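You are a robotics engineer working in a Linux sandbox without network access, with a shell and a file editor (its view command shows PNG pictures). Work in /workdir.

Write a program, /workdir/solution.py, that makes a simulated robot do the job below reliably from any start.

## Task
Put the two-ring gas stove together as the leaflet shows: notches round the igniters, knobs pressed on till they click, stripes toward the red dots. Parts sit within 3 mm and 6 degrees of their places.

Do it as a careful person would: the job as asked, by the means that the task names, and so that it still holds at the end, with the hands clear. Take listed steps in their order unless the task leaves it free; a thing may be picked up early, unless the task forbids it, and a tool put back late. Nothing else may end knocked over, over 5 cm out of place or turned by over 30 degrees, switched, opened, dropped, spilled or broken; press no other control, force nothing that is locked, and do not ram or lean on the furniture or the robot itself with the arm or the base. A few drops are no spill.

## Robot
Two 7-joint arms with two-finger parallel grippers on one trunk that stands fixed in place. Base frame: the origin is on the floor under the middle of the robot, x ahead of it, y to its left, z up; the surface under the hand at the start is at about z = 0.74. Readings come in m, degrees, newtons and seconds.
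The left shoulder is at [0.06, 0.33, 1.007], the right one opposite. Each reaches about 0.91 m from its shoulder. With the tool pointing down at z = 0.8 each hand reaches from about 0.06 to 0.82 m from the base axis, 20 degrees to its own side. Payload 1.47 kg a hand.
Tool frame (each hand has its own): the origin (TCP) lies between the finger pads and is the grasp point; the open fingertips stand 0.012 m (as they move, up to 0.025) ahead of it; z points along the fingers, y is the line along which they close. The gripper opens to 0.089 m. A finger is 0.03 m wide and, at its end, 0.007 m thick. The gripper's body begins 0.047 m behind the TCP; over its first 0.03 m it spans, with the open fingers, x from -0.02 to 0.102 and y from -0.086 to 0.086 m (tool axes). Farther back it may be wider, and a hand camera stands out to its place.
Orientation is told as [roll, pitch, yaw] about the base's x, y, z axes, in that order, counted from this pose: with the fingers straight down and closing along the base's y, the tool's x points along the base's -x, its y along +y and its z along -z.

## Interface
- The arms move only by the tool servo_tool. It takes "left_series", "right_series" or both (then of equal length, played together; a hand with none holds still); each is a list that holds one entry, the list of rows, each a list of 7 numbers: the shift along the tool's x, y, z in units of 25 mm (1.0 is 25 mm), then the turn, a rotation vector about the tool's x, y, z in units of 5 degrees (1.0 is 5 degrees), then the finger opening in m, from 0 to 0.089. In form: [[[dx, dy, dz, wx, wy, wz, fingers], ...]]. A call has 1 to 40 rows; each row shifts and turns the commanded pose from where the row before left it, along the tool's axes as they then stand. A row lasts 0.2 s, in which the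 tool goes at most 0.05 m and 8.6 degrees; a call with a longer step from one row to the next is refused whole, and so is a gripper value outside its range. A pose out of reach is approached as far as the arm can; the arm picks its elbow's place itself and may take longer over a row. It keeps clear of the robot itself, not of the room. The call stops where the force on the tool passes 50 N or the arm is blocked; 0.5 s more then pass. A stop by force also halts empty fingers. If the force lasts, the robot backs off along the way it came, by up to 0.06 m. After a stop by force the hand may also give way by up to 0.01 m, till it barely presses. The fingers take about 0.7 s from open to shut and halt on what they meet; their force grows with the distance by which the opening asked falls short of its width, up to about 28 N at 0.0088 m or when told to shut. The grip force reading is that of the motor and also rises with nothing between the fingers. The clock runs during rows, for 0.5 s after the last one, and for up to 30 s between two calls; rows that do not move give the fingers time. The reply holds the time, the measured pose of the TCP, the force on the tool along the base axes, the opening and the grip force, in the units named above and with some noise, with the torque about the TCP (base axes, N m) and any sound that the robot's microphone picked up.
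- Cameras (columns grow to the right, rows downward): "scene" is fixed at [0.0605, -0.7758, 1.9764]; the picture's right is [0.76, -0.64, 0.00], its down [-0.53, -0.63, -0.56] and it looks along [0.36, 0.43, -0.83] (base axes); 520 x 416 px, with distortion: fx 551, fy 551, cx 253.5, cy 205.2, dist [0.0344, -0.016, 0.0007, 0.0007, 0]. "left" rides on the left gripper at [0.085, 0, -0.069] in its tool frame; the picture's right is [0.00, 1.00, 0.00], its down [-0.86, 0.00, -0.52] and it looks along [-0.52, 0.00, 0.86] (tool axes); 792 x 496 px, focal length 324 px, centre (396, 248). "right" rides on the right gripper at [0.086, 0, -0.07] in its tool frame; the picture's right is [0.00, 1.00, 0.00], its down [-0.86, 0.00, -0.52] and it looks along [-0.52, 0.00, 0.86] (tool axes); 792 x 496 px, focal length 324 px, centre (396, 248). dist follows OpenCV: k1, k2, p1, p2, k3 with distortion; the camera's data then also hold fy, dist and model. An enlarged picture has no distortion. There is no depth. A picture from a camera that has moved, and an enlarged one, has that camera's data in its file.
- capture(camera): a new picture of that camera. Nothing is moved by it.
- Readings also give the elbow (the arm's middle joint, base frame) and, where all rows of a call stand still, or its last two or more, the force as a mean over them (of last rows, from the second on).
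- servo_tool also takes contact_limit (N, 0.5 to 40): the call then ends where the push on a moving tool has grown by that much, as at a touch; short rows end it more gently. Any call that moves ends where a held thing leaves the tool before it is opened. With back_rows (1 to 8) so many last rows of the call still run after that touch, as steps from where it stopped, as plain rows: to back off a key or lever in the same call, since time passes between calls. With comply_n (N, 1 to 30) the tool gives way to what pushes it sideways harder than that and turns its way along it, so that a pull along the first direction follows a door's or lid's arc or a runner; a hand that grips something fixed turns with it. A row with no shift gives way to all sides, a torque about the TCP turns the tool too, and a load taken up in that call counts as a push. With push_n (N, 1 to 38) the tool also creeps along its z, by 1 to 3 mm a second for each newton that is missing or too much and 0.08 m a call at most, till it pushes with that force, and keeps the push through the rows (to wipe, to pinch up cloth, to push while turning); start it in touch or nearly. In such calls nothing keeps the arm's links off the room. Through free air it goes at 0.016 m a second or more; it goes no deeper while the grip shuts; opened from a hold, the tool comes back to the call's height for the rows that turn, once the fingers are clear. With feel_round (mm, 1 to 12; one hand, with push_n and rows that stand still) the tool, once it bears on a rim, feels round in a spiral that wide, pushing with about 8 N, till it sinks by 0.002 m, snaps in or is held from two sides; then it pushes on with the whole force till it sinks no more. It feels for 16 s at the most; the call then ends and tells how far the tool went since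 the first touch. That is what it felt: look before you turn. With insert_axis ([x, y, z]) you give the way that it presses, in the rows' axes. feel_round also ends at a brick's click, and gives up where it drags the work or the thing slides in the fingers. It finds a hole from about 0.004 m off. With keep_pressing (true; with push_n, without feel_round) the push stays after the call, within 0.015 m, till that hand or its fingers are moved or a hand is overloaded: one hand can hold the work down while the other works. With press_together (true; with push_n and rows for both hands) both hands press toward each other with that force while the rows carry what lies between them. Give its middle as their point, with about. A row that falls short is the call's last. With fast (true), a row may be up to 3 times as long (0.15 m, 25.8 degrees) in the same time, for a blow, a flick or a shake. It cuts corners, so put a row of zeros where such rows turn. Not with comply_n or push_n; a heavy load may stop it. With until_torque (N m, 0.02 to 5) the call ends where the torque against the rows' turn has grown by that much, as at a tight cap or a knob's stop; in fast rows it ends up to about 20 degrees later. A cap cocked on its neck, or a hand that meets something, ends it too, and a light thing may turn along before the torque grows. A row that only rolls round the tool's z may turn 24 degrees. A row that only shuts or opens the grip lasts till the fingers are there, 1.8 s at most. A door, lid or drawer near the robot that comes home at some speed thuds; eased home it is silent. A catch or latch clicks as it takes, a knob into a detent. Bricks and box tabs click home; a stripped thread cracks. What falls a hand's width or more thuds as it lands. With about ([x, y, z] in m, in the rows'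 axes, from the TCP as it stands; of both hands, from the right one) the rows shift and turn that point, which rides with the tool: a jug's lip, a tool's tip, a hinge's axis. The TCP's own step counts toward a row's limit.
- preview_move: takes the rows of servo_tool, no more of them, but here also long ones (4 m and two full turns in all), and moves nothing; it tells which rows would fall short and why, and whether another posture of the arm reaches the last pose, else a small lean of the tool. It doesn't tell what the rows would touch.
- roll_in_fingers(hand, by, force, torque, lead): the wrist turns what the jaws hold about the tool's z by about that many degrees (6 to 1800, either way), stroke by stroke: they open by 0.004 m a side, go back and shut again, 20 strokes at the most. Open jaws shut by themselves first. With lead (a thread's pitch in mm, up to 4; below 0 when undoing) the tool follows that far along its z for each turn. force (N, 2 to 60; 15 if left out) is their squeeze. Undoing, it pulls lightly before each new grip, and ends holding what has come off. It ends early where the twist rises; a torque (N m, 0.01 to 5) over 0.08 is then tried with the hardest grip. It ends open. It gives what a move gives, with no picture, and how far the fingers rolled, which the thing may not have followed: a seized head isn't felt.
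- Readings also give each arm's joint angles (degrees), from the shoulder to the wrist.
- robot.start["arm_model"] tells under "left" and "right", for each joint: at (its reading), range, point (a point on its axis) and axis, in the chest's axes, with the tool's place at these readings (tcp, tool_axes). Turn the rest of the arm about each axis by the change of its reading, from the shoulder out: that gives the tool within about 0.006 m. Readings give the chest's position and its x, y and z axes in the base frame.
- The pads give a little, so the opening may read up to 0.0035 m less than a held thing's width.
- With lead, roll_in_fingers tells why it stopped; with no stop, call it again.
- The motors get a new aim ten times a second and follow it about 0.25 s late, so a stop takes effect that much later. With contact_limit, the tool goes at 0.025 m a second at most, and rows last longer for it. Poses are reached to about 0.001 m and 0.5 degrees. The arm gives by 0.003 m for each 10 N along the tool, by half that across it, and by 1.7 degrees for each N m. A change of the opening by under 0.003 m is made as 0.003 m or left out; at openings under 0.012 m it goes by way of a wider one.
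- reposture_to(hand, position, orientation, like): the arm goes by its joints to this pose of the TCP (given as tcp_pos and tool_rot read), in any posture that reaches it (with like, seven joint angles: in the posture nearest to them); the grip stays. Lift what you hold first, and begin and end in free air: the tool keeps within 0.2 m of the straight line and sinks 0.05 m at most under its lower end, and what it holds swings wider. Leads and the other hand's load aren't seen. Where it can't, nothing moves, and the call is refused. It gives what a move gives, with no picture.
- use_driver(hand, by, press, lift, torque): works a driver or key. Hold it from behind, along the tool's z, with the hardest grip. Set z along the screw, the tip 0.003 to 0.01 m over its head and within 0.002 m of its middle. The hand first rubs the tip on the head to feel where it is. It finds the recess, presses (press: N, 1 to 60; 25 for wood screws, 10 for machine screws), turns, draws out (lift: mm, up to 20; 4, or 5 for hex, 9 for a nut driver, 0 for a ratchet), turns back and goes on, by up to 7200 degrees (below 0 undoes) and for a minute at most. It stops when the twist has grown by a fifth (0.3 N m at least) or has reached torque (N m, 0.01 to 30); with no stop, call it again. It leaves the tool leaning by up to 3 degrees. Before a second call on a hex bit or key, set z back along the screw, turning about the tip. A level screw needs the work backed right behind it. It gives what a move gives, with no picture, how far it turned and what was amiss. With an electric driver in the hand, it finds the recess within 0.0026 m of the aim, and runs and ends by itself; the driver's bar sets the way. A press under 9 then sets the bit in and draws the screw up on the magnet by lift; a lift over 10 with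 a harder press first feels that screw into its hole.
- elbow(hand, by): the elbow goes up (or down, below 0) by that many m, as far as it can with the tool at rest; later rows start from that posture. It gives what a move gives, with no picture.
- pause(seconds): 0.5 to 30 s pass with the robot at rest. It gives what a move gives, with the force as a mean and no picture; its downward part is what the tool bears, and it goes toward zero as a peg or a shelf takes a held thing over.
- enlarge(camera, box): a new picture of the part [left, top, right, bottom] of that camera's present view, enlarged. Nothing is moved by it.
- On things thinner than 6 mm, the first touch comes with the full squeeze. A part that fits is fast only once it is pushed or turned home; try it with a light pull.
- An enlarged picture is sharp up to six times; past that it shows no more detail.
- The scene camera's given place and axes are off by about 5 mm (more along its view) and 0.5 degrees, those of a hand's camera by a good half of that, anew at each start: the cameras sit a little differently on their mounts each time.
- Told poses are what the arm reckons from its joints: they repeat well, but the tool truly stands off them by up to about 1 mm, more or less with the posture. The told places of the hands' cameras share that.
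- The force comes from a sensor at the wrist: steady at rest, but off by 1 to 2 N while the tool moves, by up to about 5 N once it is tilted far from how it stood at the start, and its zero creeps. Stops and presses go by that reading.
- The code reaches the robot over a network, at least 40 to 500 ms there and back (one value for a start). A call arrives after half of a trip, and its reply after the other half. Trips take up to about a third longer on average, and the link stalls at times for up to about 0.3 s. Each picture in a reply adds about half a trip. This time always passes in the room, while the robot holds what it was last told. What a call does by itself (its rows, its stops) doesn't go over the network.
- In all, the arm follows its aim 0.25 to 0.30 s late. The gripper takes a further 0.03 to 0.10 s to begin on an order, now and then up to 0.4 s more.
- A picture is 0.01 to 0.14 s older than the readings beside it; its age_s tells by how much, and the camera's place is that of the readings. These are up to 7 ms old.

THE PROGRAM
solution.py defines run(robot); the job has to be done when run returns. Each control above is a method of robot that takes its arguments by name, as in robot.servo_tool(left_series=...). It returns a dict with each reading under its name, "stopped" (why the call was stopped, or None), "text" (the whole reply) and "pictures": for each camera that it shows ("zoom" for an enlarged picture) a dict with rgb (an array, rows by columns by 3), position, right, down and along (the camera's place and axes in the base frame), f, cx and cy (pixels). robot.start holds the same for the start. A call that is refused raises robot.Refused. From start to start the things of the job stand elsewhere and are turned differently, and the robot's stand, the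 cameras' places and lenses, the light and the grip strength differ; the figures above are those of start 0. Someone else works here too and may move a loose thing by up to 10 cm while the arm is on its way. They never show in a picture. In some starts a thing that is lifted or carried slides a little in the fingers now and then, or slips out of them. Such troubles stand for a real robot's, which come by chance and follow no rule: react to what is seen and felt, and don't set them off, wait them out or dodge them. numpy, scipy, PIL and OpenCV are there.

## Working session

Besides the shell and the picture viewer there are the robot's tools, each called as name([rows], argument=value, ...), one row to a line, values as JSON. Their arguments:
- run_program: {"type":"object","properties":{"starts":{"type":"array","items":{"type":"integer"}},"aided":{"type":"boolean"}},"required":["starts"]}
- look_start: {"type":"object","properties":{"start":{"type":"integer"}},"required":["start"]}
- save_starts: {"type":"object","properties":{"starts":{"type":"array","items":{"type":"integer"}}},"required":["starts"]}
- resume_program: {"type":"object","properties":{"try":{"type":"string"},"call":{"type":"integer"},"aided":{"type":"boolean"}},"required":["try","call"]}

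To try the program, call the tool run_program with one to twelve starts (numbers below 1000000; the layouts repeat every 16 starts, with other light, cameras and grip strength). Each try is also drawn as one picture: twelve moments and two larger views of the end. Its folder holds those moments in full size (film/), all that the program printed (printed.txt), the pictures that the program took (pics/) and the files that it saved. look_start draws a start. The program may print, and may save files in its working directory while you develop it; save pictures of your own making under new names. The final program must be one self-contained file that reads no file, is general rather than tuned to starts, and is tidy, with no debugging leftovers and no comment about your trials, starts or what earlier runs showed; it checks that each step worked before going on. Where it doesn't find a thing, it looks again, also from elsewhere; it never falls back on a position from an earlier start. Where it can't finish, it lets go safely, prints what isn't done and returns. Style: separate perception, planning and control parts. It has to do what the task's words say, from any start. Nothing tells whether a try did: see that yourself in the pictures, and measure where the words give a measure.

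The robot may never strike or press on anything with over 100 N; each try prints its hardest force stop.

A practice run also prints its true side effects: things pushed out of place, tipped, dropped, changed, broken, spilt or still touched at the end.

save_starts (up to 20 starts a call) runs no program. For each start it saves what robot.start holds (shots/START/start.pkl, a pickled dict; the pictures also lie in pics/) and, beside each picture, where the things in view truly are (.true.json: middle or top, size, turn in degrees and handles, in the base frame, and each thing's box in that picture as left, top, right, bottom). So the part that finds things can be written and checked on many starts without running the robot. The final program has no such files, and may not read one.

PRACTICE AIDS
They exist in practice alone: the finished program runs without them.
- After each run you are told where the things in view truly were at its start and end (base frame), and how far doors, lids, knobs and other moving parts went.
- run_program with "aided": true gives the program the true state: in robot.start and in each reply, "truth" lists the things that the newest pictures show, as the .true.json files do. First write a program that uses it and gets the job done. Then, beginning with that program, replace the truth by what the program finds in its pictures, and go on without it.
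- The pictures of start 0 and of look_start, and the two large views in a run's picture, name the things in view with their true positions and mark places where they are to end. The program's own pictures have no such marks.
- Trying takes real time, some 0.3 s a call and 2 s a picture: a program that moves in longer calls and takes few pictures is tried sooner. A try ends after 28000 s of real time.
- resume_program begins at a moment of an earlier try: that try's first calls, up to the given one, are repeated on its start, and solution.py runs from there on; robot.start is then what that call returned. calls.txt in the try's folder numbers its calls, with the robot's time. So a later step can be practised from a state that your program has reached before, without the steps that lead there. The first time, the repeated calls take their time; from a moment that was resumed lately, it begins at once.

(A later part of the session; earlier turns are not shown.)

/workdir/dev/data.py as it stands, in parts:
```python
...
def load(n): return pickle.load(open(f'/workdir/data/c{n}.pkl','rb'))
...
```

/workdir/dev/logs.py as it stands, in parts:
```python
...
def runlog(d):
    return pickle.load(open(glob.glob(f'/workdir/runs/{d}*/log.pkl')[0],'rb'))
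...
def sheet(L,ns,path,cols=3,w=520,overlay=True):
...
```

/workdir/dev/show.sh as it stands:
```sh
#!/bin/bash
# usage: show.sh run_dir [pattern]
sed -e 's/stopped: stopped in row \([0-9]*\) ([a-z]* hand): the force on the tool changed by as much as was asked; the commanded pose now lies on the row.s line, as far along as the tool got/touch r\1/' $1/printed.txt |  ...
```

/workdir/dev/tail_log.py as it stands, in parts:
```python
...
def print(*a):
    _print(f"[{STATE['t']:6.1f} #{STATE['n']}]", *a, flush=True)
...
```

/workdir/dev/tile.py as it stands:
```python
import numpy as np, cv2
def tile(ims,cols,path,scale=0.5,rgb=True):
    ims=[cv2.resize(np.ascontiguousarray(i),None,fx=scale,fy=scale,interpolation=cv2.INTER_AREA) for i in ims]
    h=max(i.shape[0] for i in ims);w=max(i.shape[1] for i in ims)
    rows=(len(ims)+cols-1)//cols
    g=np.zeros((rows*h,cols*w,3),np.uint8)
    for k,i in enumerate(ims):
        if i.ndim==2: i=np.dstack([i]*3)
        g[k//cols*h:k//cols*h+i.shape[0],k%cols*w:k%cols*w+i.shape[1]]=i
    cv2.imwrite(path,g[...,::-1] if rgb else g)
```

```bash
cd /workdir && W=230 dev/show.sh runs/018_start46 | awk '/== knob of the small burner \(try 1\)/{f=1} f' | head -70
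```

```text
[ 561.5 #367] == knob of the small burner (try 1)
[ 566.8 #372]      remeasure: q 1.66 (0.5497 -0.4636 0.7407 yaw 138.1 tilt 1.8) moved [ 0.45 -0.76  1.53] [-4.86 -2.56  6.97] err[-0.03  1.03  0.72  1.81  0.08]
[ 566.8 #372]      remeasure: q 1.65 (0.5496 -0.4635 0.7408 yaw 138.1 tilt 2.2) moved [0.17 0.01 0.07] [ 0.08 -0.44  0.03] err[-0.08  1.08  0.79  2.23  0.11]
[ 566.8 #372]    grip: right final True cost 0.0 tilt 0 spin 153 open 0.024
[ 571.5 #376]      remeasure: q 1.62 (0.5501 -0.4640 0.7406 yaw 138.1 tilt 0.2) moved [-0.46  0.02  0.31] [-0.12 -0.21  0.02] err[0.07 0.99 0.6  0.24 0.1 ]
[ 571.5 #376]      remeasure: q 1.64 (0.5501 -0.4639 0.7405 yaw 138.2 tilt 0.1) moved [-0.01 -0.02 -0.11] [0.19 0.34 0.11] err[0.06 1.08 0.5  0.15 0.21]
[ 578.0 #379]    grasp: width 0.0113
[ 587.0 #384]      measure_load: q 1.53 (0.5098 -0.0427 0.8198 yaw -0.7 tilt 2.2) moved [ 0.29 -0.06 -4.01] [-0.22  2.14 -0.51] err[ 0.32  1.24 -0.17  2.25 -0.7 ]
[ 587.0 #385]      guide: match 0.81 (0.4727 -0.0421 0.7962 yaw -0.0 tilt 0.0) moved [ 0.46  0.73 -0.32]
[ 590.8 #387]    ~ right servo_tool {'contact_limit': 4.5} | row 3 (right hand): touch |  F [-0.9, -0.5, -0.8]
[ 590.8 #387]    lower: left over 15.3 mm
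[ 590.8 #387] The knob of the small burner stopped 15.3 mm above its place.
[ 594.1 #391]      measure_load: q 1.58 (0.5090 -0.0427 0.8193 yaw 0.3 tilt 0.5) moved [-0.14 -0.14 -4.98] [-0.31  0.24  0.32] err[ 0.04  0.34 -0.7  -1.5   0.32]
[ 594.1 #392]      guide: match 0.81 (0.4727 -0.0422 0.7962 yaw -0.0 tilt 0.0) moved [ 0.44  0.6  -0.37]
[ 596.3 #393]    ~ right servo_tool {} | row 5 (right hand): the held thing left the tool |  F [-0.4, -0.5, -0.2]
[ 596.3 #393] Trouble with the knob of the small burner: it slipped out of the fingers.
[ 596.3 #393] == knob of the small burner (try 2)
[ 605.5 #398]    refresh: gone ['knob of the small burner']
[ 605.5 #398] Trouble with the knob of the small burner: it isn't where it was.
[ 605.5 #398] == knob of the small burner (try 3)
[ 636.1 #424] stove (0.4975 0.0502 0.7966 yaw -0.0 tilt 0.0) table front 0.346 [-0.52  0.68] walls [np.float64(0.675)]
[ 636.1 #424] furnishings ['(0.5560 -0.2850 0.7401 yaw 0.0 tilt 0.0)', '(0.5620 0.3930 0.7401 yaw 1.0 tilt 0.0)', '(0.8020 0.0690 0.7401 yaw -11.5 tilt 0.0)']
[ 636.1 #424]     knob of the small burner None
[ 636.1 #424] Trouble with the knob of the small burner: it isn't to be seen.
[ 636.1 #424] == knob of the small burner (try 4)
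[ 686.4 #450] stove (0.4975 0.0502 0.7966 yaw -0.0 tilt 0.0) table front 0.346 [-0.52  0.68] walls [np.float64(0.675)]
[ 686.4 #450] furnishings ['(0.5560 -0.2880 0.7401 yaw 0.5 tilt 0.0)', '(0.5620 0.3930 0.7401 yaw 1.0 tilt 0.0)', '(0.8020 0.0690 0.7401 yaw -11.5 tilt 0.0)']
[ 686.4 #450]     knob of the small burner (0.5823 0.1768 0.7996 yaw -19.0 tilt 64.5)
[ 709.4 #455]      remeasure: q 1.40 (0.5780 0.1886 0.7926 yaw 131.9 tilt 99.5) moved [-7.45  9.1   8.35] [-38.63  26.79 143.69] err[100.55  57.65 -21.52  99.54 130.85]
[ 709.4 #455]      remeasure: q 1.38 (0.5779 0.1887 0.7918 yaw 131.7 tilt 99.5) moved [ 0.74 -0.27  0.2 ] [ 0.   -0.05 -0.17] err[100.51  57.71 -22.32  99.49 130.66]
[ 709.4 #455] Trouble with the knob of the small burner: no hand can get a grip on it.
[ 709.4 #455] == knob of the small burner (try 5)
[ 719.0 #459]      remeasure: q 1.22 (0.5798 0.1889 0.7865 yaw 139.0 tilt 101.9) moved [ 4.96 -3.93  0.67] [3.08 1.08 9.91] err[102.9   58.03 -28.13 101.88 138.01]
[ 719.0 #459]      remeasure: q 1.22 (0.5799 0.1890 0.7863 yaw 138.8 tilt 101.9) moved [ 0.14 -0.24  0.06] [ 0.13 -0.07 -0.07] err[103.06  58.09 -28.39 101.89 137.76]
[ 719.0 #459] Trouble with the knob of the small burner: no hand can get a grip on it.
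[ 719.0 #459] == knob of the small burner (try 6)
[ 727.4 #463]      remeasure: q 1.20 (0.5796 0.1898 0.7813 yaw 127.5 tilt 99.6) moved [ 4.23 -2.65  1.91] [ -1.09  -2.02 -11.65] err[102.67  58.95 -32.9   99.59 126.51]
[ 727.4 #463]      remeasure: q 1.19 (0.5797 0.1898 0.7809 yaw 127.3 tilt 99.5) moved [ 0.34 -0.21  0.11] [-0.05 -0.11 -0.24] err[102.73  59.02 -33.28  99.47 126.29]
[ 727.4 #463] Trouble with the knob of the small burner: no hand can get a grip on it.
[ 727.4 #463] == knob of the small burner (try 7)
[ 735.0 #467]      remeasure: q 1.82 (0.5837 0.1809 0.7758 yaw -60.9 tilt 87.7) moved [ 6.21 -3.38 -8.64] [-19.98  -2.   176.01] err[107.8   50.56 -35.64  87.66 -61.9 ]
[ 735.0 #467]      remeasure: q 1.82 (0.5837 0.1809 0.7760 yaw -61.0 tilt 87.6) moved [ 0.16  0.01 -0.  ] [-0.08  0.04 -0.06] err[107.88  50.57 -35.49  87.64 -62.05]
[ 735.0 #467] Trouble with the knob of the small burner: no hand can get a grip on it.
[ 735.0 #467] == knob of the small burner (try 8)
[ 771.0 #492] stove (0.4975 0.0502 0.7966 yaw -0.0 tilt 0.0) table front 0.346 [-0.52  0.68] walls [np.float64(0.675)]
[ 771.0 #492] furnishings ['(0.5560 -0.2850 0.7401 yaw 0.0 tilt 0.0)', '(0.5620 0.3930 0.7401 yaw 1.0 tilt 0.0)', '(0.8020 0.0690 0.7401 yaw -11.5 tilt 0.0)']
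[ 771.0 #492]     knob of the small burner (0.6277 0.1450 0.8060 yaw -104.0 tilt 66.9)
[ 793.3 #497]      remeasure: q 0.87 (0.6446 0.1456 0.8094 yaw 129.9 tilt 85.4) moved [-0.69  3.51 16.86] [  -8.14  -21.47 -122.44] err[184.56   2.59  -1.58  85.44 128.89]
[ 793.3 #497]      remeasure: q 0.84 (0.6447 0.1457 0.8091 yaw 129.9 tilt 85.2) moved [-0.11 -0.28  0.06] [-0.22  0.09  0.04] err[184.64   2.67  -1.81  85.21 128.86]
[ 793.3 #497] Trouble with the knob of the small burner: no hand can get a grip on it.
[ 793.3 #497] == knob of the small burner (try 9)
[ 799.3 #500]    refresh: gone ['knob of the small burner']
[ 799.3 #500] Trouble with the knob of the small burner: it isn't where it was.
[ 799.3 #500] == knob of the small burner (try 10)
[ 830.7 #525] stove (0.4975 0.0502 0.7966 yaw -0.0 tilt 0.0) table front 0.346 [-0.52  0.68] walls [np.float64(0.675)]
[ 830.7 #525] furnishings ['(0.5560 -0.2850 0.7401 yaw 0.0 tilt 0.0)', '(0.5620 0.3930 0.7401 yaw 1.0 tilt 0.0)', '(0.8020 0.0690 0.7401 yaw -11.5 tilt 0.0)']
[ 830.7 #525]     knob of the small burner (0.9681 -0.1674 0.7474 yaw -10.1 tilt 51.7)
[ 830.7 #525] Trouble with the knob of the small burner: no hand can get over it.
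[ 830.7 #525] Stopped: the knob of the small burner couldn't be put in place.
[ 849.4 #526] Not done: knob of the small burner.
[ 849.4 #526] cpu 185.337565729
```

```bash
cd /workdir && python3 - <<'E'
import sys; sys.path.insert(0,'dev')
from logs import *
L=runlog('018_start46')
print([(e['n'],e['ctx'][-1:]) for e in L['views'] if 380<e['n']<430])
sheet(L,[384,391,392,398,405,408],'/workdir/v.png',overlay=False,w=640)
E
```

```text
[(384, ['measure_load']), (385, ['sighted_place']), (391, ['measure_load']), (392, ['sighted_place']), (398, ['examine']), (402, ['survey']), (405, ['survey']), (408, ['survey']), (411, ['survey']), (415, ['survey']), (418, ['survey']), (421, ['survey']), (424, ['survey']), (428, ['survey'])]
```

View /workdir/v.png

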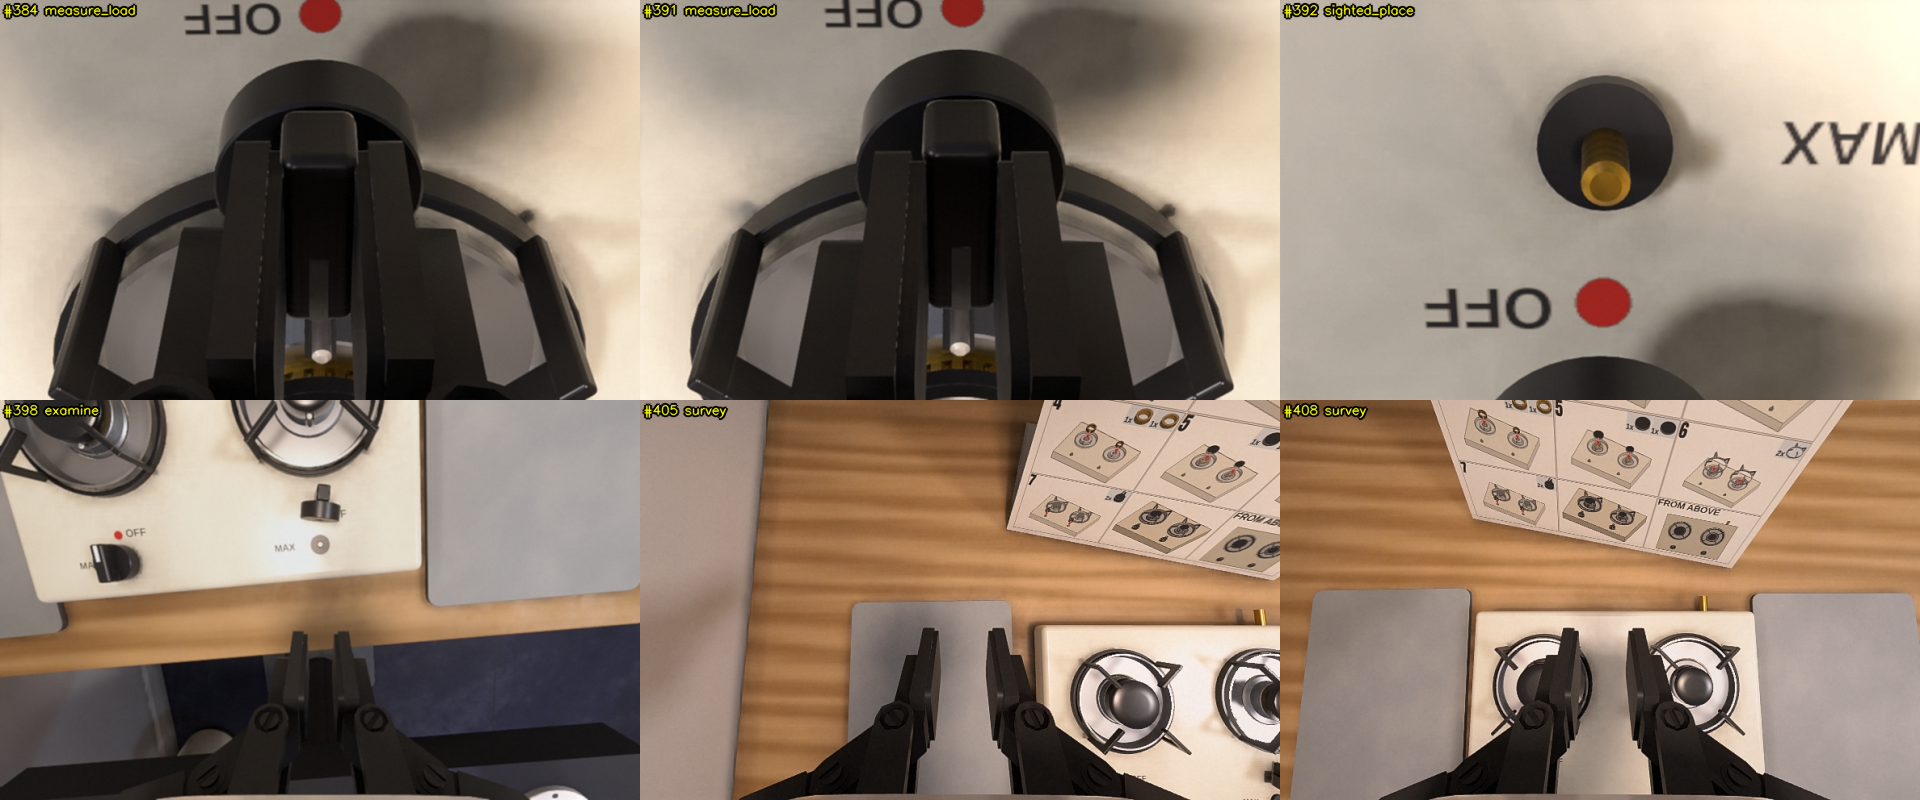

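```bash
cd /workdir && for d in runs/013_* runs/015_* runs/018_*; do echo "--- $d"; python3 - $d <<'E'
import sys,re
cur=None
for l in open(sys.argv[1]+'/printed.txt'):
    m=re.search(r'== (.*)',l)
    if m: cur=m.group(1)
    m=re.search(r'measure_load: q ([\d.]+).*moved \[(.*?)\] \[(.*?)\]',l)
    if m:
        d=[float(x) for x in m.group(2).split()]; r=[float(x) for x in m.group(3).split()]
        if max(map(abs,d))>1.9 or max(map(abs,r))>3.5: print('  ',l[:14],cur,'q',m.group(1),d,r)
    if 'left the tool' in l or 'slipped' in l or 'closed to' in l: print('  ',cur,l[:130].strip())
E
done
```

```text
--- runs/013_start32
   [ 104.3 #56]   drip dish of the large burner (try 0) q 0.97 [-0.35, -1.96, -2.86] [-3.58, 0.21, 0.0]
   [ 133.8 #77]   drip dish of the small burner (try 0) q 1.05 [-1.57, -1.2, -2.4] [-3.33, 1.27, 0.0]
   small flame ring (try 0) [ 250.2 #155]    ~ right servo_tool {} | stopped: stopped in row 7 (right hand): the held thing left the tool; the commanded pose
   small flame ring (try 0) [ 250.2 #155] Trouble with the small flame ring: it slipped out of the fingers.
   small burner lid (try 0) [ 330.0 #212]    ~ right servo_tool {} | stopped: stopped in row 7 (right hand): the held thing left the tool; the commanded pose
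   small burner lid (try 0) [ 330.0 #212] Trouble with the small burner lid: it slipped out of the fingers.
--- runs/013_start33
   [ 102.2 #56]   drip dish of the large burner (try 0) q 1.07 [0.24, 2.04, -3.16] [3.46, 0.95, 0.0]
   [ 132.4 #76]   drip dish of the small burner (try 0) q 1.08 [1.84, 1.27, -2.73] [3.39, -1.39, 0.0]
   [ 173.6 #109]  large burner head (try 0) q 1.38 [0.5, -0.18, 0.47] [-1.34, -6.16, -0.12]
--- runs/015_start34
   [ 140.8 #79]   drip dish of the large burner (try 0) q 1.03 [0.36, 1.56, -3.6] [3.47, 1.34, 0.0]
   [ 176.6 #103]  drip dish of the small burner (try 0) q 0.95 [-1.27, -1.26, -2.53] [-3.52, 1.31, 0.0]
   [ 391.4 #230]  large burner lid (try 0) q 1.16 [-0.47, -0.02, -1.58] [1.25, 4.39, 0.0]
--- runs/015_start35
   [ 139.0 #79]   drip dish of the large burner (try 0) q 0.95 [1.11, -1.38, -2.56] [-3.82, 0.12, 0.0]
   [ 176.2 #103]  drip dish of the small burner (try 0) q 1.06 [0.35, 1.44, -4.4] [3.74, -0.85, 0.0]
--- runs/015_start36
   drip dish of the large burner (try 0) [ 132.4 #77]    ~ right servo_tool {} | row 7 (right hand): the held thing left the tool |  F [0.2, -0.4, -0.4]
   drip dish of the large burner (try 0) [ 132.4 #77] Trouble with the drip dish of the large burner: it slipped out of the fingers.
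   [ 156.6 #94]   drip dish of the large burner (try 1) q 1.01 [0.7, 1.74, -3.1] [3.58, -0.13, 0.0]
   [ 191.1 #118]  drip dish of the small burner (try 0) q 1.00 [0.67, -1.82, -1.79] [-3.83, -0.92, 0.0]
   large flame ring (try 0) [ 301.8 #192]    ~ left servo_tool {} | row 5 (left hand): the held thing left the tool |  F [0.1, -0.3, 0.1]
   large flame ring (try 0) [ 301.8 #192] Trouble with the large flame ring: it slipped out of the fingers.
   [ 561.7 #335]  pan support of the large burner (try 0) q 1.18 [0.1, -2.01, -4.15] [-3.48, -0.1, 0.02]
   [ 692.4 #427]  knob of the small burner (try 0) q 1.57 [-0.82, 0.23, -2.31] [0.44, 3.29, -0.14]
--- runs/015_start37
   [ 131.3 #79]   drip dish of the large burner (try 0) q 0.97 [0.65, -1.99, -3.18] [-3.61, -0.84, 0.0]
   [ 166.7 #106]  drip dish of the small burner (try 0) q 1.01 [0.97, 1.79, -2.61] [3.99, -0.36, 0.0]
   large flame ring (try 0) [ 264.3 #178] Trouble with the large flame ring: the fingers closed to 0.0 mm instead of 47.1.
   large flame ring (try 1) [ 290.3 #195]    ~ left servo_tool {} | row 6 (left hand): the held thing left the tool |  F [0.3, -0.3, 0.5]
   large flame ring (try 1) [ 290.3 #195] Trouble with the large flame ring: it slipped out of the fingers.
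   [ 541.4 #378]  knob of the large burner (try 0) q 1.61 [0.1, -0.15, -2.0] [0.0, -0.49, -0.03]
--- runs/015_start38
   [ 135.8 #79]   drip dish of the large burner (try 0) q 0.94 [1.47, -1.28, -2.66] [-3.43, -0.92, 0.0]
   [ 173.5 #106]  drip dish of the small burner (try 0) q 1.07 [-0.69, 1.26, -3.45] [3.61, 0.01, 0.0]
--- runs/015_start39
   [ 143.8 #79]   drip dish of the large burner (try 0) q 0.92 [-1.17, -1.68, -2.66] [-3.54, 0.45, 0.0]
   [ 183.1 #105]  drip dish of the small burner (try 0) q 1.03 [0.4, -1.95, -3.56] [-3.25, 2.07, 0.0]
   [ 452.0 #272]  small burner lid (try 0) q 1.07 [0.25, 0.17, 0.13] [0.29, -3.93, -0.0]
--- runs/018_start40
   [ 171.2 #79]   drip dish of the large burner (try 1) q 0.83 [1.52, -0.63, -4.03] [-3.32, -2.05, 0.0]
   [ 215.7 #103]  drip dish of the small burner (try 1) q 1.03 [1.03, -2.42, -3.47] [-3.32, 0.92, 0.0]
   [ 583.2 #294]  pan support of the large burner (try 1) q 1.17 [-1.84, 0.24, -2.47] [-0.0, 2.53, 0.07]
--- runs/018_start41
   [ 133.4 #79]   drip dish of the large burner (try 1) q 0.82 [-0.56, -1.48, -3.53] [-3.63, -0.99, 0.0]
   drip dish of the small burner (try 1) [ 166.4 #103]    ~ right servo_tool {} | row 7 (right hand): the held thing left the tool |  F [0.2, -0.1, 0.4]
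   drip dish of the small burner (try 1) [ 166.4 #103] Trouble with the drip dish of the small burner: it slipped out of the fingers.
   drip dish of the small burner (try 2) [ 188.8 #118]    ~ right reposture_to  | stopped (right hand): the held thing left the tool |  F [-1.3, 3.0, -1.4]
   drip dish of the small burner (try 2) [ 188.8 #118] Trouble with the drip dish of the small burner: it slipped out of the fingers.
   [ 278.1 #164]  drip dish of the small burner (try 4) q 1.06 [-0.12, 1.77, -3.14] [3.53, 0.22, 0.0]
--- runs/018_start42
   [ 151.7 #79]   drip dish of the large burner (try 1) q 0.88 [0.41, -1.62, -3.1] [-3.56, -1.1, 0.0]
   [ 193.0 #104]  drip dish of the small burner (try 1) q 0.98 [0.12, -1.65, -2.99] [-3.73, 0.9, 0.0]
   small burner head (try 1) [ 273.8 #154] Trouble with the small burner head: the fingers closed to 0.0 mm instead of 46.8.
--- runs/018_start43
   [ 134.2 #79]   drip dish of the large burner (try 1) q 0.94 [-0.4, -1.51, -2.84] [-3.59, -0.08, 0.0]
   [ 172.4 #106]  drip dish of the small burner (try 1) q 1.07 [-0.99, -1.4, -3.6] [-2.91, 2.03, 0.0]
--- runs/018_start44
   [ 133.4 #79]   drip dish of the large burner (try 1) q 1.03 [-2.01, 0.82, -3.01] [3.47, 2.34, 0.0]
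   [ 170.2 #106]  drip dish of the small burner (try 1) q 1.06 [-0.73, 1.8, -2.89] [3.62, 0.06, 0.0]
   [ 207.1 #133]  large burner head (try 1) q 1.22 [-0.01, 0.2, -0.52] [0.37, -1.37, 5.34]
   small flame ring (try 1) [ 314.4 #207] Trouble with the small flame ring: the fingers closed to 0.0 mm instead of 36.0.
--- runs/018_start45
   [ 144.5 #79]   drip dish of the large burner (try 1) q 0.95 [1.68, -0.72, -3.9] [-3.65, -0.81, 0.0]
   [ 185.3 #106]  drip dish of the small burner (try 1) q 1.06 [0.09, 1.51, -2.74] [3.43, -0.71, 0.0]
   large burner lid (try 1) [ 396.3 #238]    ~ left reposture_to  | stopped (left hand): the held thing left the tool |  F [-1.5, 1.4, 0.8]
   large burner lid (try 1) [ 396.3 #238] Trouble with the large burner lid: it slipped out of the fingers.
   pan support of the small burner (try 1) [ 549.7 #330]    ~ right reposture_to  | stopped (right hand): the held thing left the tool |  F [1.1, 3.5, 3.3]
   pan support of the small burner (try 1) [ 549.7 #330] Trouble with the pan support of the small burner: it slipped out of the fingers.
--- runs/018_start46
   [ 132.1 #79]   drip dish of the large burner (try 1) q 1.08 [-1.08, 1.2, -3.02] [3.28, 1.58, 0.0]
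   drip dish of the small burner (try 1) [ 165.5 #103]    ~ right servo_tool {} | row 5 (right hand): the held thing left the tool |  F [0.1, -0.4, 0.0]
   drip dish of the small burner (try 1) [ 165.5 #103] Trouble with the drip dish of the small burner: it slipped out of the fingers.
   [ 190.0 #120]  drip dish of the small burner (try 2) q 1.01 [-0.57, -1.81, -3.79] [-3.93, 1.93, 0.0]
   [ 587.0 #384]  knob of the small burner (try 1) q 1.53 [0.29, -0.06, -4.01] [-0.22, 2.14, -0.51]
   [ 594.1 #391]  knob of the small burner (try 1) q 1.58 [-0.14, -0.14, -4.98] [-0.31, 0.24, 0.32]
   knob of the small burner (try 1) [ 596.3 #393]    ~ right servo_tool {} | row 5 (right hand): the held thing left the tool |  F [-0.4, -0.5, -0.2]
   knob of the small burner (try 1) [ 596.3 #393] Trouble with the knob of the small burner: it slipped out of the fingers.
--- runs/018_start47
   [ 150.2 #79]   drip dish of the large burner (try 1) q 1.00 [1.4, -1.34, -3.27] [-3.64, -0.83, 0.0]
   [ 192.5 #104]  drip dish of the small burner (try 1) q 1.10 [0.48, 1.49, -3.2] [3.55, 0.28, 0.0]
```

```bash
cd /workdir && W=200 dev/show.sh runs/018_start41 | awk '/#10[0-9]\]|#1[1-5][0-9]\]/' | grep -v "^.*    [a-z].*(0\." | head -50; echo; W=200 dev/show.sh runs/018_start45 | awk '/#23[3-9]\]|#24[0-9]\]|#32[5-9]\]|#33[0-9]\]/' | head -40; grep -E "^ *(117|118|119) " runs/018_start41/calls.txt | cut -c1-300;  grep -E "^ *(237|238|329|330) " runs/018_start45/calls.txt | cut -c1-300
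```

```text
[ 164.5 #102]    grasp: width 0.0044
[ 166.4 #103]    ~ right servo_tool {} | row 7 (right hand): the held thing left the tool |  F [0.2, -0.1, 0.4]
[ 166.4 #103] Trouble with the drip dish of the small burner: it slipped out of the fingers.
[ 166.4 #103] == drip dish of the small burner (try 2)
[ 172.9 #109]    grip: right final True cost 0.0 tilt 0 spin 175 open 0.020
[ 185.2 #116]    grasp: width 0.0055
[ 188.8 #118]    ~ right reposture_to  | stopped (right hand): the held thing left the tool |  F [-1.3, 3.0, -1.4]
[ 188.8 #118] Trouble with the drip dish of the small burner: it slipped out of the fingers.
[ 188.8 #118] == drip dish of the small burner (try 3)
[ 195.5 #123]    refresh: gone ['drip dish of the small burner']
[ 195.5 #123] Trouble with the drip dish of the small burner: it isn't where it was.
[ 195.5 #123] == drip dish of the small burner (try 4)
[ 225.3 #149] stove (0.4486 0.0001 0.7965 yaw 0.0 tilt 0.0) table front 0.298 [-0.57  0.63] walls [np.float64(0.627)]
[ 225.3 #149] furnishings ['(0.5110 0.3510 0.7400 yaw -0.5 tilt 0.0)', '(0.4900 -0.3450 0.7400 yaw -4.0 tilt 0.0)', '(0.7000 -0.0420 0.7400 yaw 0.0 tilt 0.0)']
[ 258.6 #153]    grip: right final True cost 0.0 tilt 0 spin 185 open 0.020

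[ 384.2 #233]      remeasure: q 1.10 (0.8547 0.3653 0.7395 yaw -0.0 tilt 2.4) moved [-0.2   0.27 -0.77] [2.72 1.79 0.  ] err[ 1.58  1.5  -0.01  2.44  0.  ]
[ 384.2 #233]      remeasure: q 1.18 (0.8546 0.3654 0.7393 yaw -0.0 tilt 2.2) moved [-0.11  0.08 -0.16] [0.23 0.16 0.  ] err[ 1.48  1.56 -0.17  2.16  0.  ]
[ 391.8 #236]    grasp: width 0.0552
[ 396.3 #238]    ~ left reposture_to  | stopped (left hand): the held thing left the tool |  F [-1.5, 1.4, 0.8]
[ 396.3 #238] Trouble with the large burner lid: it slipped out of the fingers.
[ 396.3 #238] == large burner lid (try 2)
[ 402.8 #244]      remeasure: q 1.14 (0.8246 0.3064 0.7398 yaw 0.1 tilt 4.3) moved [-0.29  0.06  3.  ] [-1.25  1.65  0.  ] err[1.93 1.37 0.28 4.34 0.  ]
[ 402.8 #244]      remeasure: q 1.14 (0.8246 0.3064 0.7399 yaw 0.1 tilt 4.5) moved [-0.02 -0.02  0.06] [-0.    0.16 -0.  ] err[1.93 1.35 0.34 4.5  0.  ]
[ 402.8 #244]    grip: left final True cost 2.0 tilt 20 spin 182 open 0.069
[ 410.0 #248]      remeasure: q 1.08 (0.8247 0.3065 0.7391 yaw 0.1 tilt 2.4) moved [ 0.14  0.12 -0.64] [-0.58 -1.85 -0.  ] err[ 1.88  1.54 -0.36  2.44  0.  ]
[ 410.0 #248]      remeasure: q 1.14 (0.8246 0.3067 0.7388 yaw 0.1 tilt 2.0) moved [-0.04  0.16 -0.37] [-0.09 -0.43  0.  ] err[ 1.79  1.71 -0.73  2.01  0.  ]
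[ 538.6 #325]      remeasure: q 1.16 (0.7784 -0.4437 0.7470 yaw 61.2 tilt 5.5) moved [-0.02 -0.12 -0.14] [-0.01  0.02 -0.  ] err[ 0.33  0.27  0.93 -0.54  0.24]
[ 538.6 #325]      remeasure: q 1.12 (0.7785 -0.4438 0.7469 yaw 61.2 tilt 5.7) moved [-0.03 -0.14 -0.11] [ 0.27 -0.03 -0.01] err[ 0.52  0.11  0.79 -0.28  0.23]
[ 545.8 #328]    grasp: width 0.0040
[ 549.7 #330]    ~ right reposture_to  | stopped (right hand): the held thing left the tool |  F [1.1, 3.5, 3.3]
[ 549.7 #330] Trouble with the pan support of the small burner: it slipped out of the fingers.
[ 549.7 #330] == pan support of the small burner (try 2)
[ 559.7 #339]      remeasure: q 1.20 (0.7906 -0.4433 0.7466 yaw 66.9 tilt 5.1) moved [-0.   -0.2  -0.46] [ 0.19 -0.34  0.19] err[ 0.46 -0.03  0.54  0.12 -0.08]
[ 559.7 #339]      remeasure: q 1.20 (0.7906 -0.4433 0.7466 yaw 66.9 tilt 5.2) moved [ 0.02 -0.01 -0.02] [ 0.04 -0.02 -0.01] err[ 0.49 -0.03  0.52  0.16 -0.1 ]
[ 559.7 #339]    grip: right final True cost 0.7 tilt 3 spin 164 open 0.024
117 187.3 s servo_tool
118 188.8 s reposture_to
119 190.1 s servo_tool
237 394.0 s servo_tool
238 396.3 s reposture_to
329 548.0 s servo_tool
330 549.7 s reposture_to
```

```bash
cd /workdir && python3 - <<'E'
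import sys; sys.path.insert(0,'dev')
from logs import *
L=runlog('018_start46')
for e in L['views']:
    if e['n'] in (402,405,408,411,415,418,421,424):
        for t in e['truth']:
            if 'knob' in t['name'] and t['centre'][1]<0: print(e['n'],t)
print(L['views'][-1]['truth'][:3])
import pickle
s=pickle.load(open('shots/0/start.pkl','rb'))
print(s['arm_model']['left']['range'])
E
grep -h -A0 "feel_round" runs/0*/printed.txt | cut -c1-500; cat dev/data.py
```

```text
402 {'name': 'stove knob', 'centre': [0.506, -0.046, 0.813], 'size': [0.034, 0.034, 0.026], 'yaw': -100.0, 'tilt': 90, 'foot_top_z': [0.794, 0.831]}
405 {'name': 'stove knob', 'centre': [0.506, -0.046, 0.813], 'size': [0.034, 0.034, 0.026], 'yaw': -100.0, 'tilt': 90, 'foot_top_z': [0.794, 0.831]}
408 {'name': 'stove knob', 'centre': [0.506, -0.046, 0.813], 'size': [0.034, 0.034, 0.026], 'yaw': -100.0, 'tilt': 90, 'foot_top_z': [0.794, 0.831]}
411 {'name': 'stove knob', 'centre': [0.506, -0.046, 0.813], 'size': [0.034, 0.034, 0.026], 'yaw': -100.0, 'tilt': 90, 'foot_top_z': [0.794, 0.831]}
415 {'name': 'stove knob', 'centre': [0.506, -0.046, 0.813], 'size': [0.034, 0.034, 0.026], 'yaw': -100.0, 'tilt': 90, 'foot_top_z': [0.794, 0.831]}
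418 {'name': 'stove knob', 'centre': [0.506, -0.046, 0.813], 'size': [0.034, 0.034, 0.026], 'yaw': -100.0, 'tilt': 90, 'foot_top_z': [0.794, 0.831]}
421 {'name': 'stove knob', 'centre': [0.506, -0.046, 0.813], 'size': [0.034, 0.034, 0.026], 'yaw': -100.0, 'tilt': 90, 'foot_top_z': [0.794, 0.831]}
424 {'name': 'stove knob', 'centre': [0.506, -0.046, 0.813], 'size': [0.034, 0.034, 0.026], 'yaw': -100.0, 'tilt': 90, 'foot_top_z': [0.794, 0.831]}
[{'name': 'two-ring gas stove', 'centre': [0.576, 0.05, 0.778], 'size': [0.38, 0.273, 0.076], 'yaw': -90.0, 'tilt': 0, 'foot_top_z': [0.74, 0.815]}, {'name': 'drip dish', 'centre': [0.595, 0.143, 0.802], 'size': [0.116, 0.116, 0.013], 'yaw': -36.0, 'tilt': 0, 'foot_top_z': [0.796, 0.809]}, {'name': 'large burner head', 'centre': [0.596, 0.143, 0.808], 'size': [0.057, 0.058, 0.017], 'yaw': -90.0, 'tilt': 0, 'foot_top_z': [0.8, 0.817]}]
[[-175.0, 175.0], [-116.0, 118.0], [-175.0, 175.0], [-3.0, 181.0], [-175.0, 175.0], [-95.0, 178.0], [-175.0, 175.0]]
[ 570.3 #346]    ~ left servo_tool {'push_n': 8, 'feel_round': 3, 'insert_axis': [0.015707317311820675, -0.005235317883555583, 0.9998629264201788]} | row 5 (left hand): it sank and bears again, or is held from two sides |  F [-0.6, 0.1, 1.3]
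--
[ 664.1 #389]    ~ right servo_tool {'push_n': 8, 'feel_round': 3, 'insert_axis': [-0.0034906514152237326, 0.001745317732760636, 0.9999923845803574]} | row 5 (right hand): it sank and bears again, or is held from two sides |  F [0.3, 0.2, -0.4]
import sys,pickle,time; sys.path.insert(0,'/workdir/dev')
from lib import *
from tile import tile
np.set_printoptions(precision=2,suppress=True,linewidth=200)
def load(n): return pickle.load(open(f'/workdir/data/c{n}.pkl','rb'))
def view(e,mount): return View(e['picture'],e['tool']@mount[e['side']],[Body(Shape(boxes=finger_boxes(e['width'])),e['tool'])])
def stove_truth(d):
    st=[t for t in d['truth'] if t['name'].startswith('two')][0]
    return level([*st['centre'][:2],0.7965],st['yaw']+90)@frame((-0.0795,0,0))
def draw(v,bodies,others=(),crop=None,size=300):
    im=np.ascontiguousarray(v.rgb.copy())
    s=1;o=np.zeros(2)
    if crop is not None:
        px=v.project(carried(crop.pose,crop.shape.points))[0]; c=(px.min(0)+px.max(0))/2; h=np.ptp(px,axis=0).max()*0.62
        s=size/(2*h); o=c-h
        im=cv2.warpAffine(im,np.array([[s,0,-o[0]*s],[0,s,-o[1]*s]]),(size,size),flags=cv2.INTER_CUBIC)
    for b in bodies:
        P=carried(b.pose,b.shape.points); m=v.sees(P,others=(b,*others))
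        for p,k in zip((v.project(P[m])[0]-o)*s,b.shape.is_mark[m]):
            cv2.circle(im,tuple((p*16).astype(int).tolist()),12,(255,0,255) if k else (0,255,0),-1,cv2.LINE_AA,4)
    return im
def text(im,s,y=14):
    cv2.putText(im,s,(3,y),cv2.FONT_HERSHEY_SIMPLEX,0.42,(0,0,0),3,cv2.LINE_AA); cv2.putText(im,s,(3,y),cv2.FONT_HERSHEY_SIMPLEX,0.42,(255,255,0),1,cv2.LINE_AA); return im
MOUNTS=pickle.load(open('/workdir/data/mounts.pkl','rb'))
NAMES={'drip dish':'dish','large burner head':'large head','small burner head':'small head','large flame ring':'large ring','small flame ring':'small ring','large burner lid':'large lid','small burner lid':'small lid','round pan support':'support','stove knob':'knob'}
def parts_of(ts): return [t for t in ts if t['name'] in NAMES]
def foot(t): return np.array(t['centre'])-[0,0,t['size'][2]/2]
KINDS={'drip dish':DISH,'large burner head':HEADS['large'],'small burner head':HEADS['small'],'large flame ring':RINGS['large'],'small flame ring':RINGS['small'],'large burner lid':LIDS['large'],'small burner lid':LIDS['small'],'round pan support':SUPPORT,'stove knob':KNOB}
YAW0={SUPPORT:45,KNOB:90,HEADS['large']:-90,HEADS['small']:-90}
def errs(k,pose,t):
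    c=carried(pose,[0,0,{DISH:6.35,SUPPORT:23,KNOB:13}.get(k,8.5 if 'head' in k.name else 5.5 if 'ring' in k.name else 4.5)*MM])
    return np.r_[(c-t['centre'])*1e3,tilt_of(pose)-t['tilt'],wrapped(yaw_of(pose)-t['yaw']-YAW0[k],k.period) if k.period else 0]
def scene(n,d):
    vs=[view(e,MOUNTS[n]) for e in d['survey']]; S=MOUNTS[n]['stoveleft']
    sc=Scene(); sc.map_table(S,vs); return sc,vs
```

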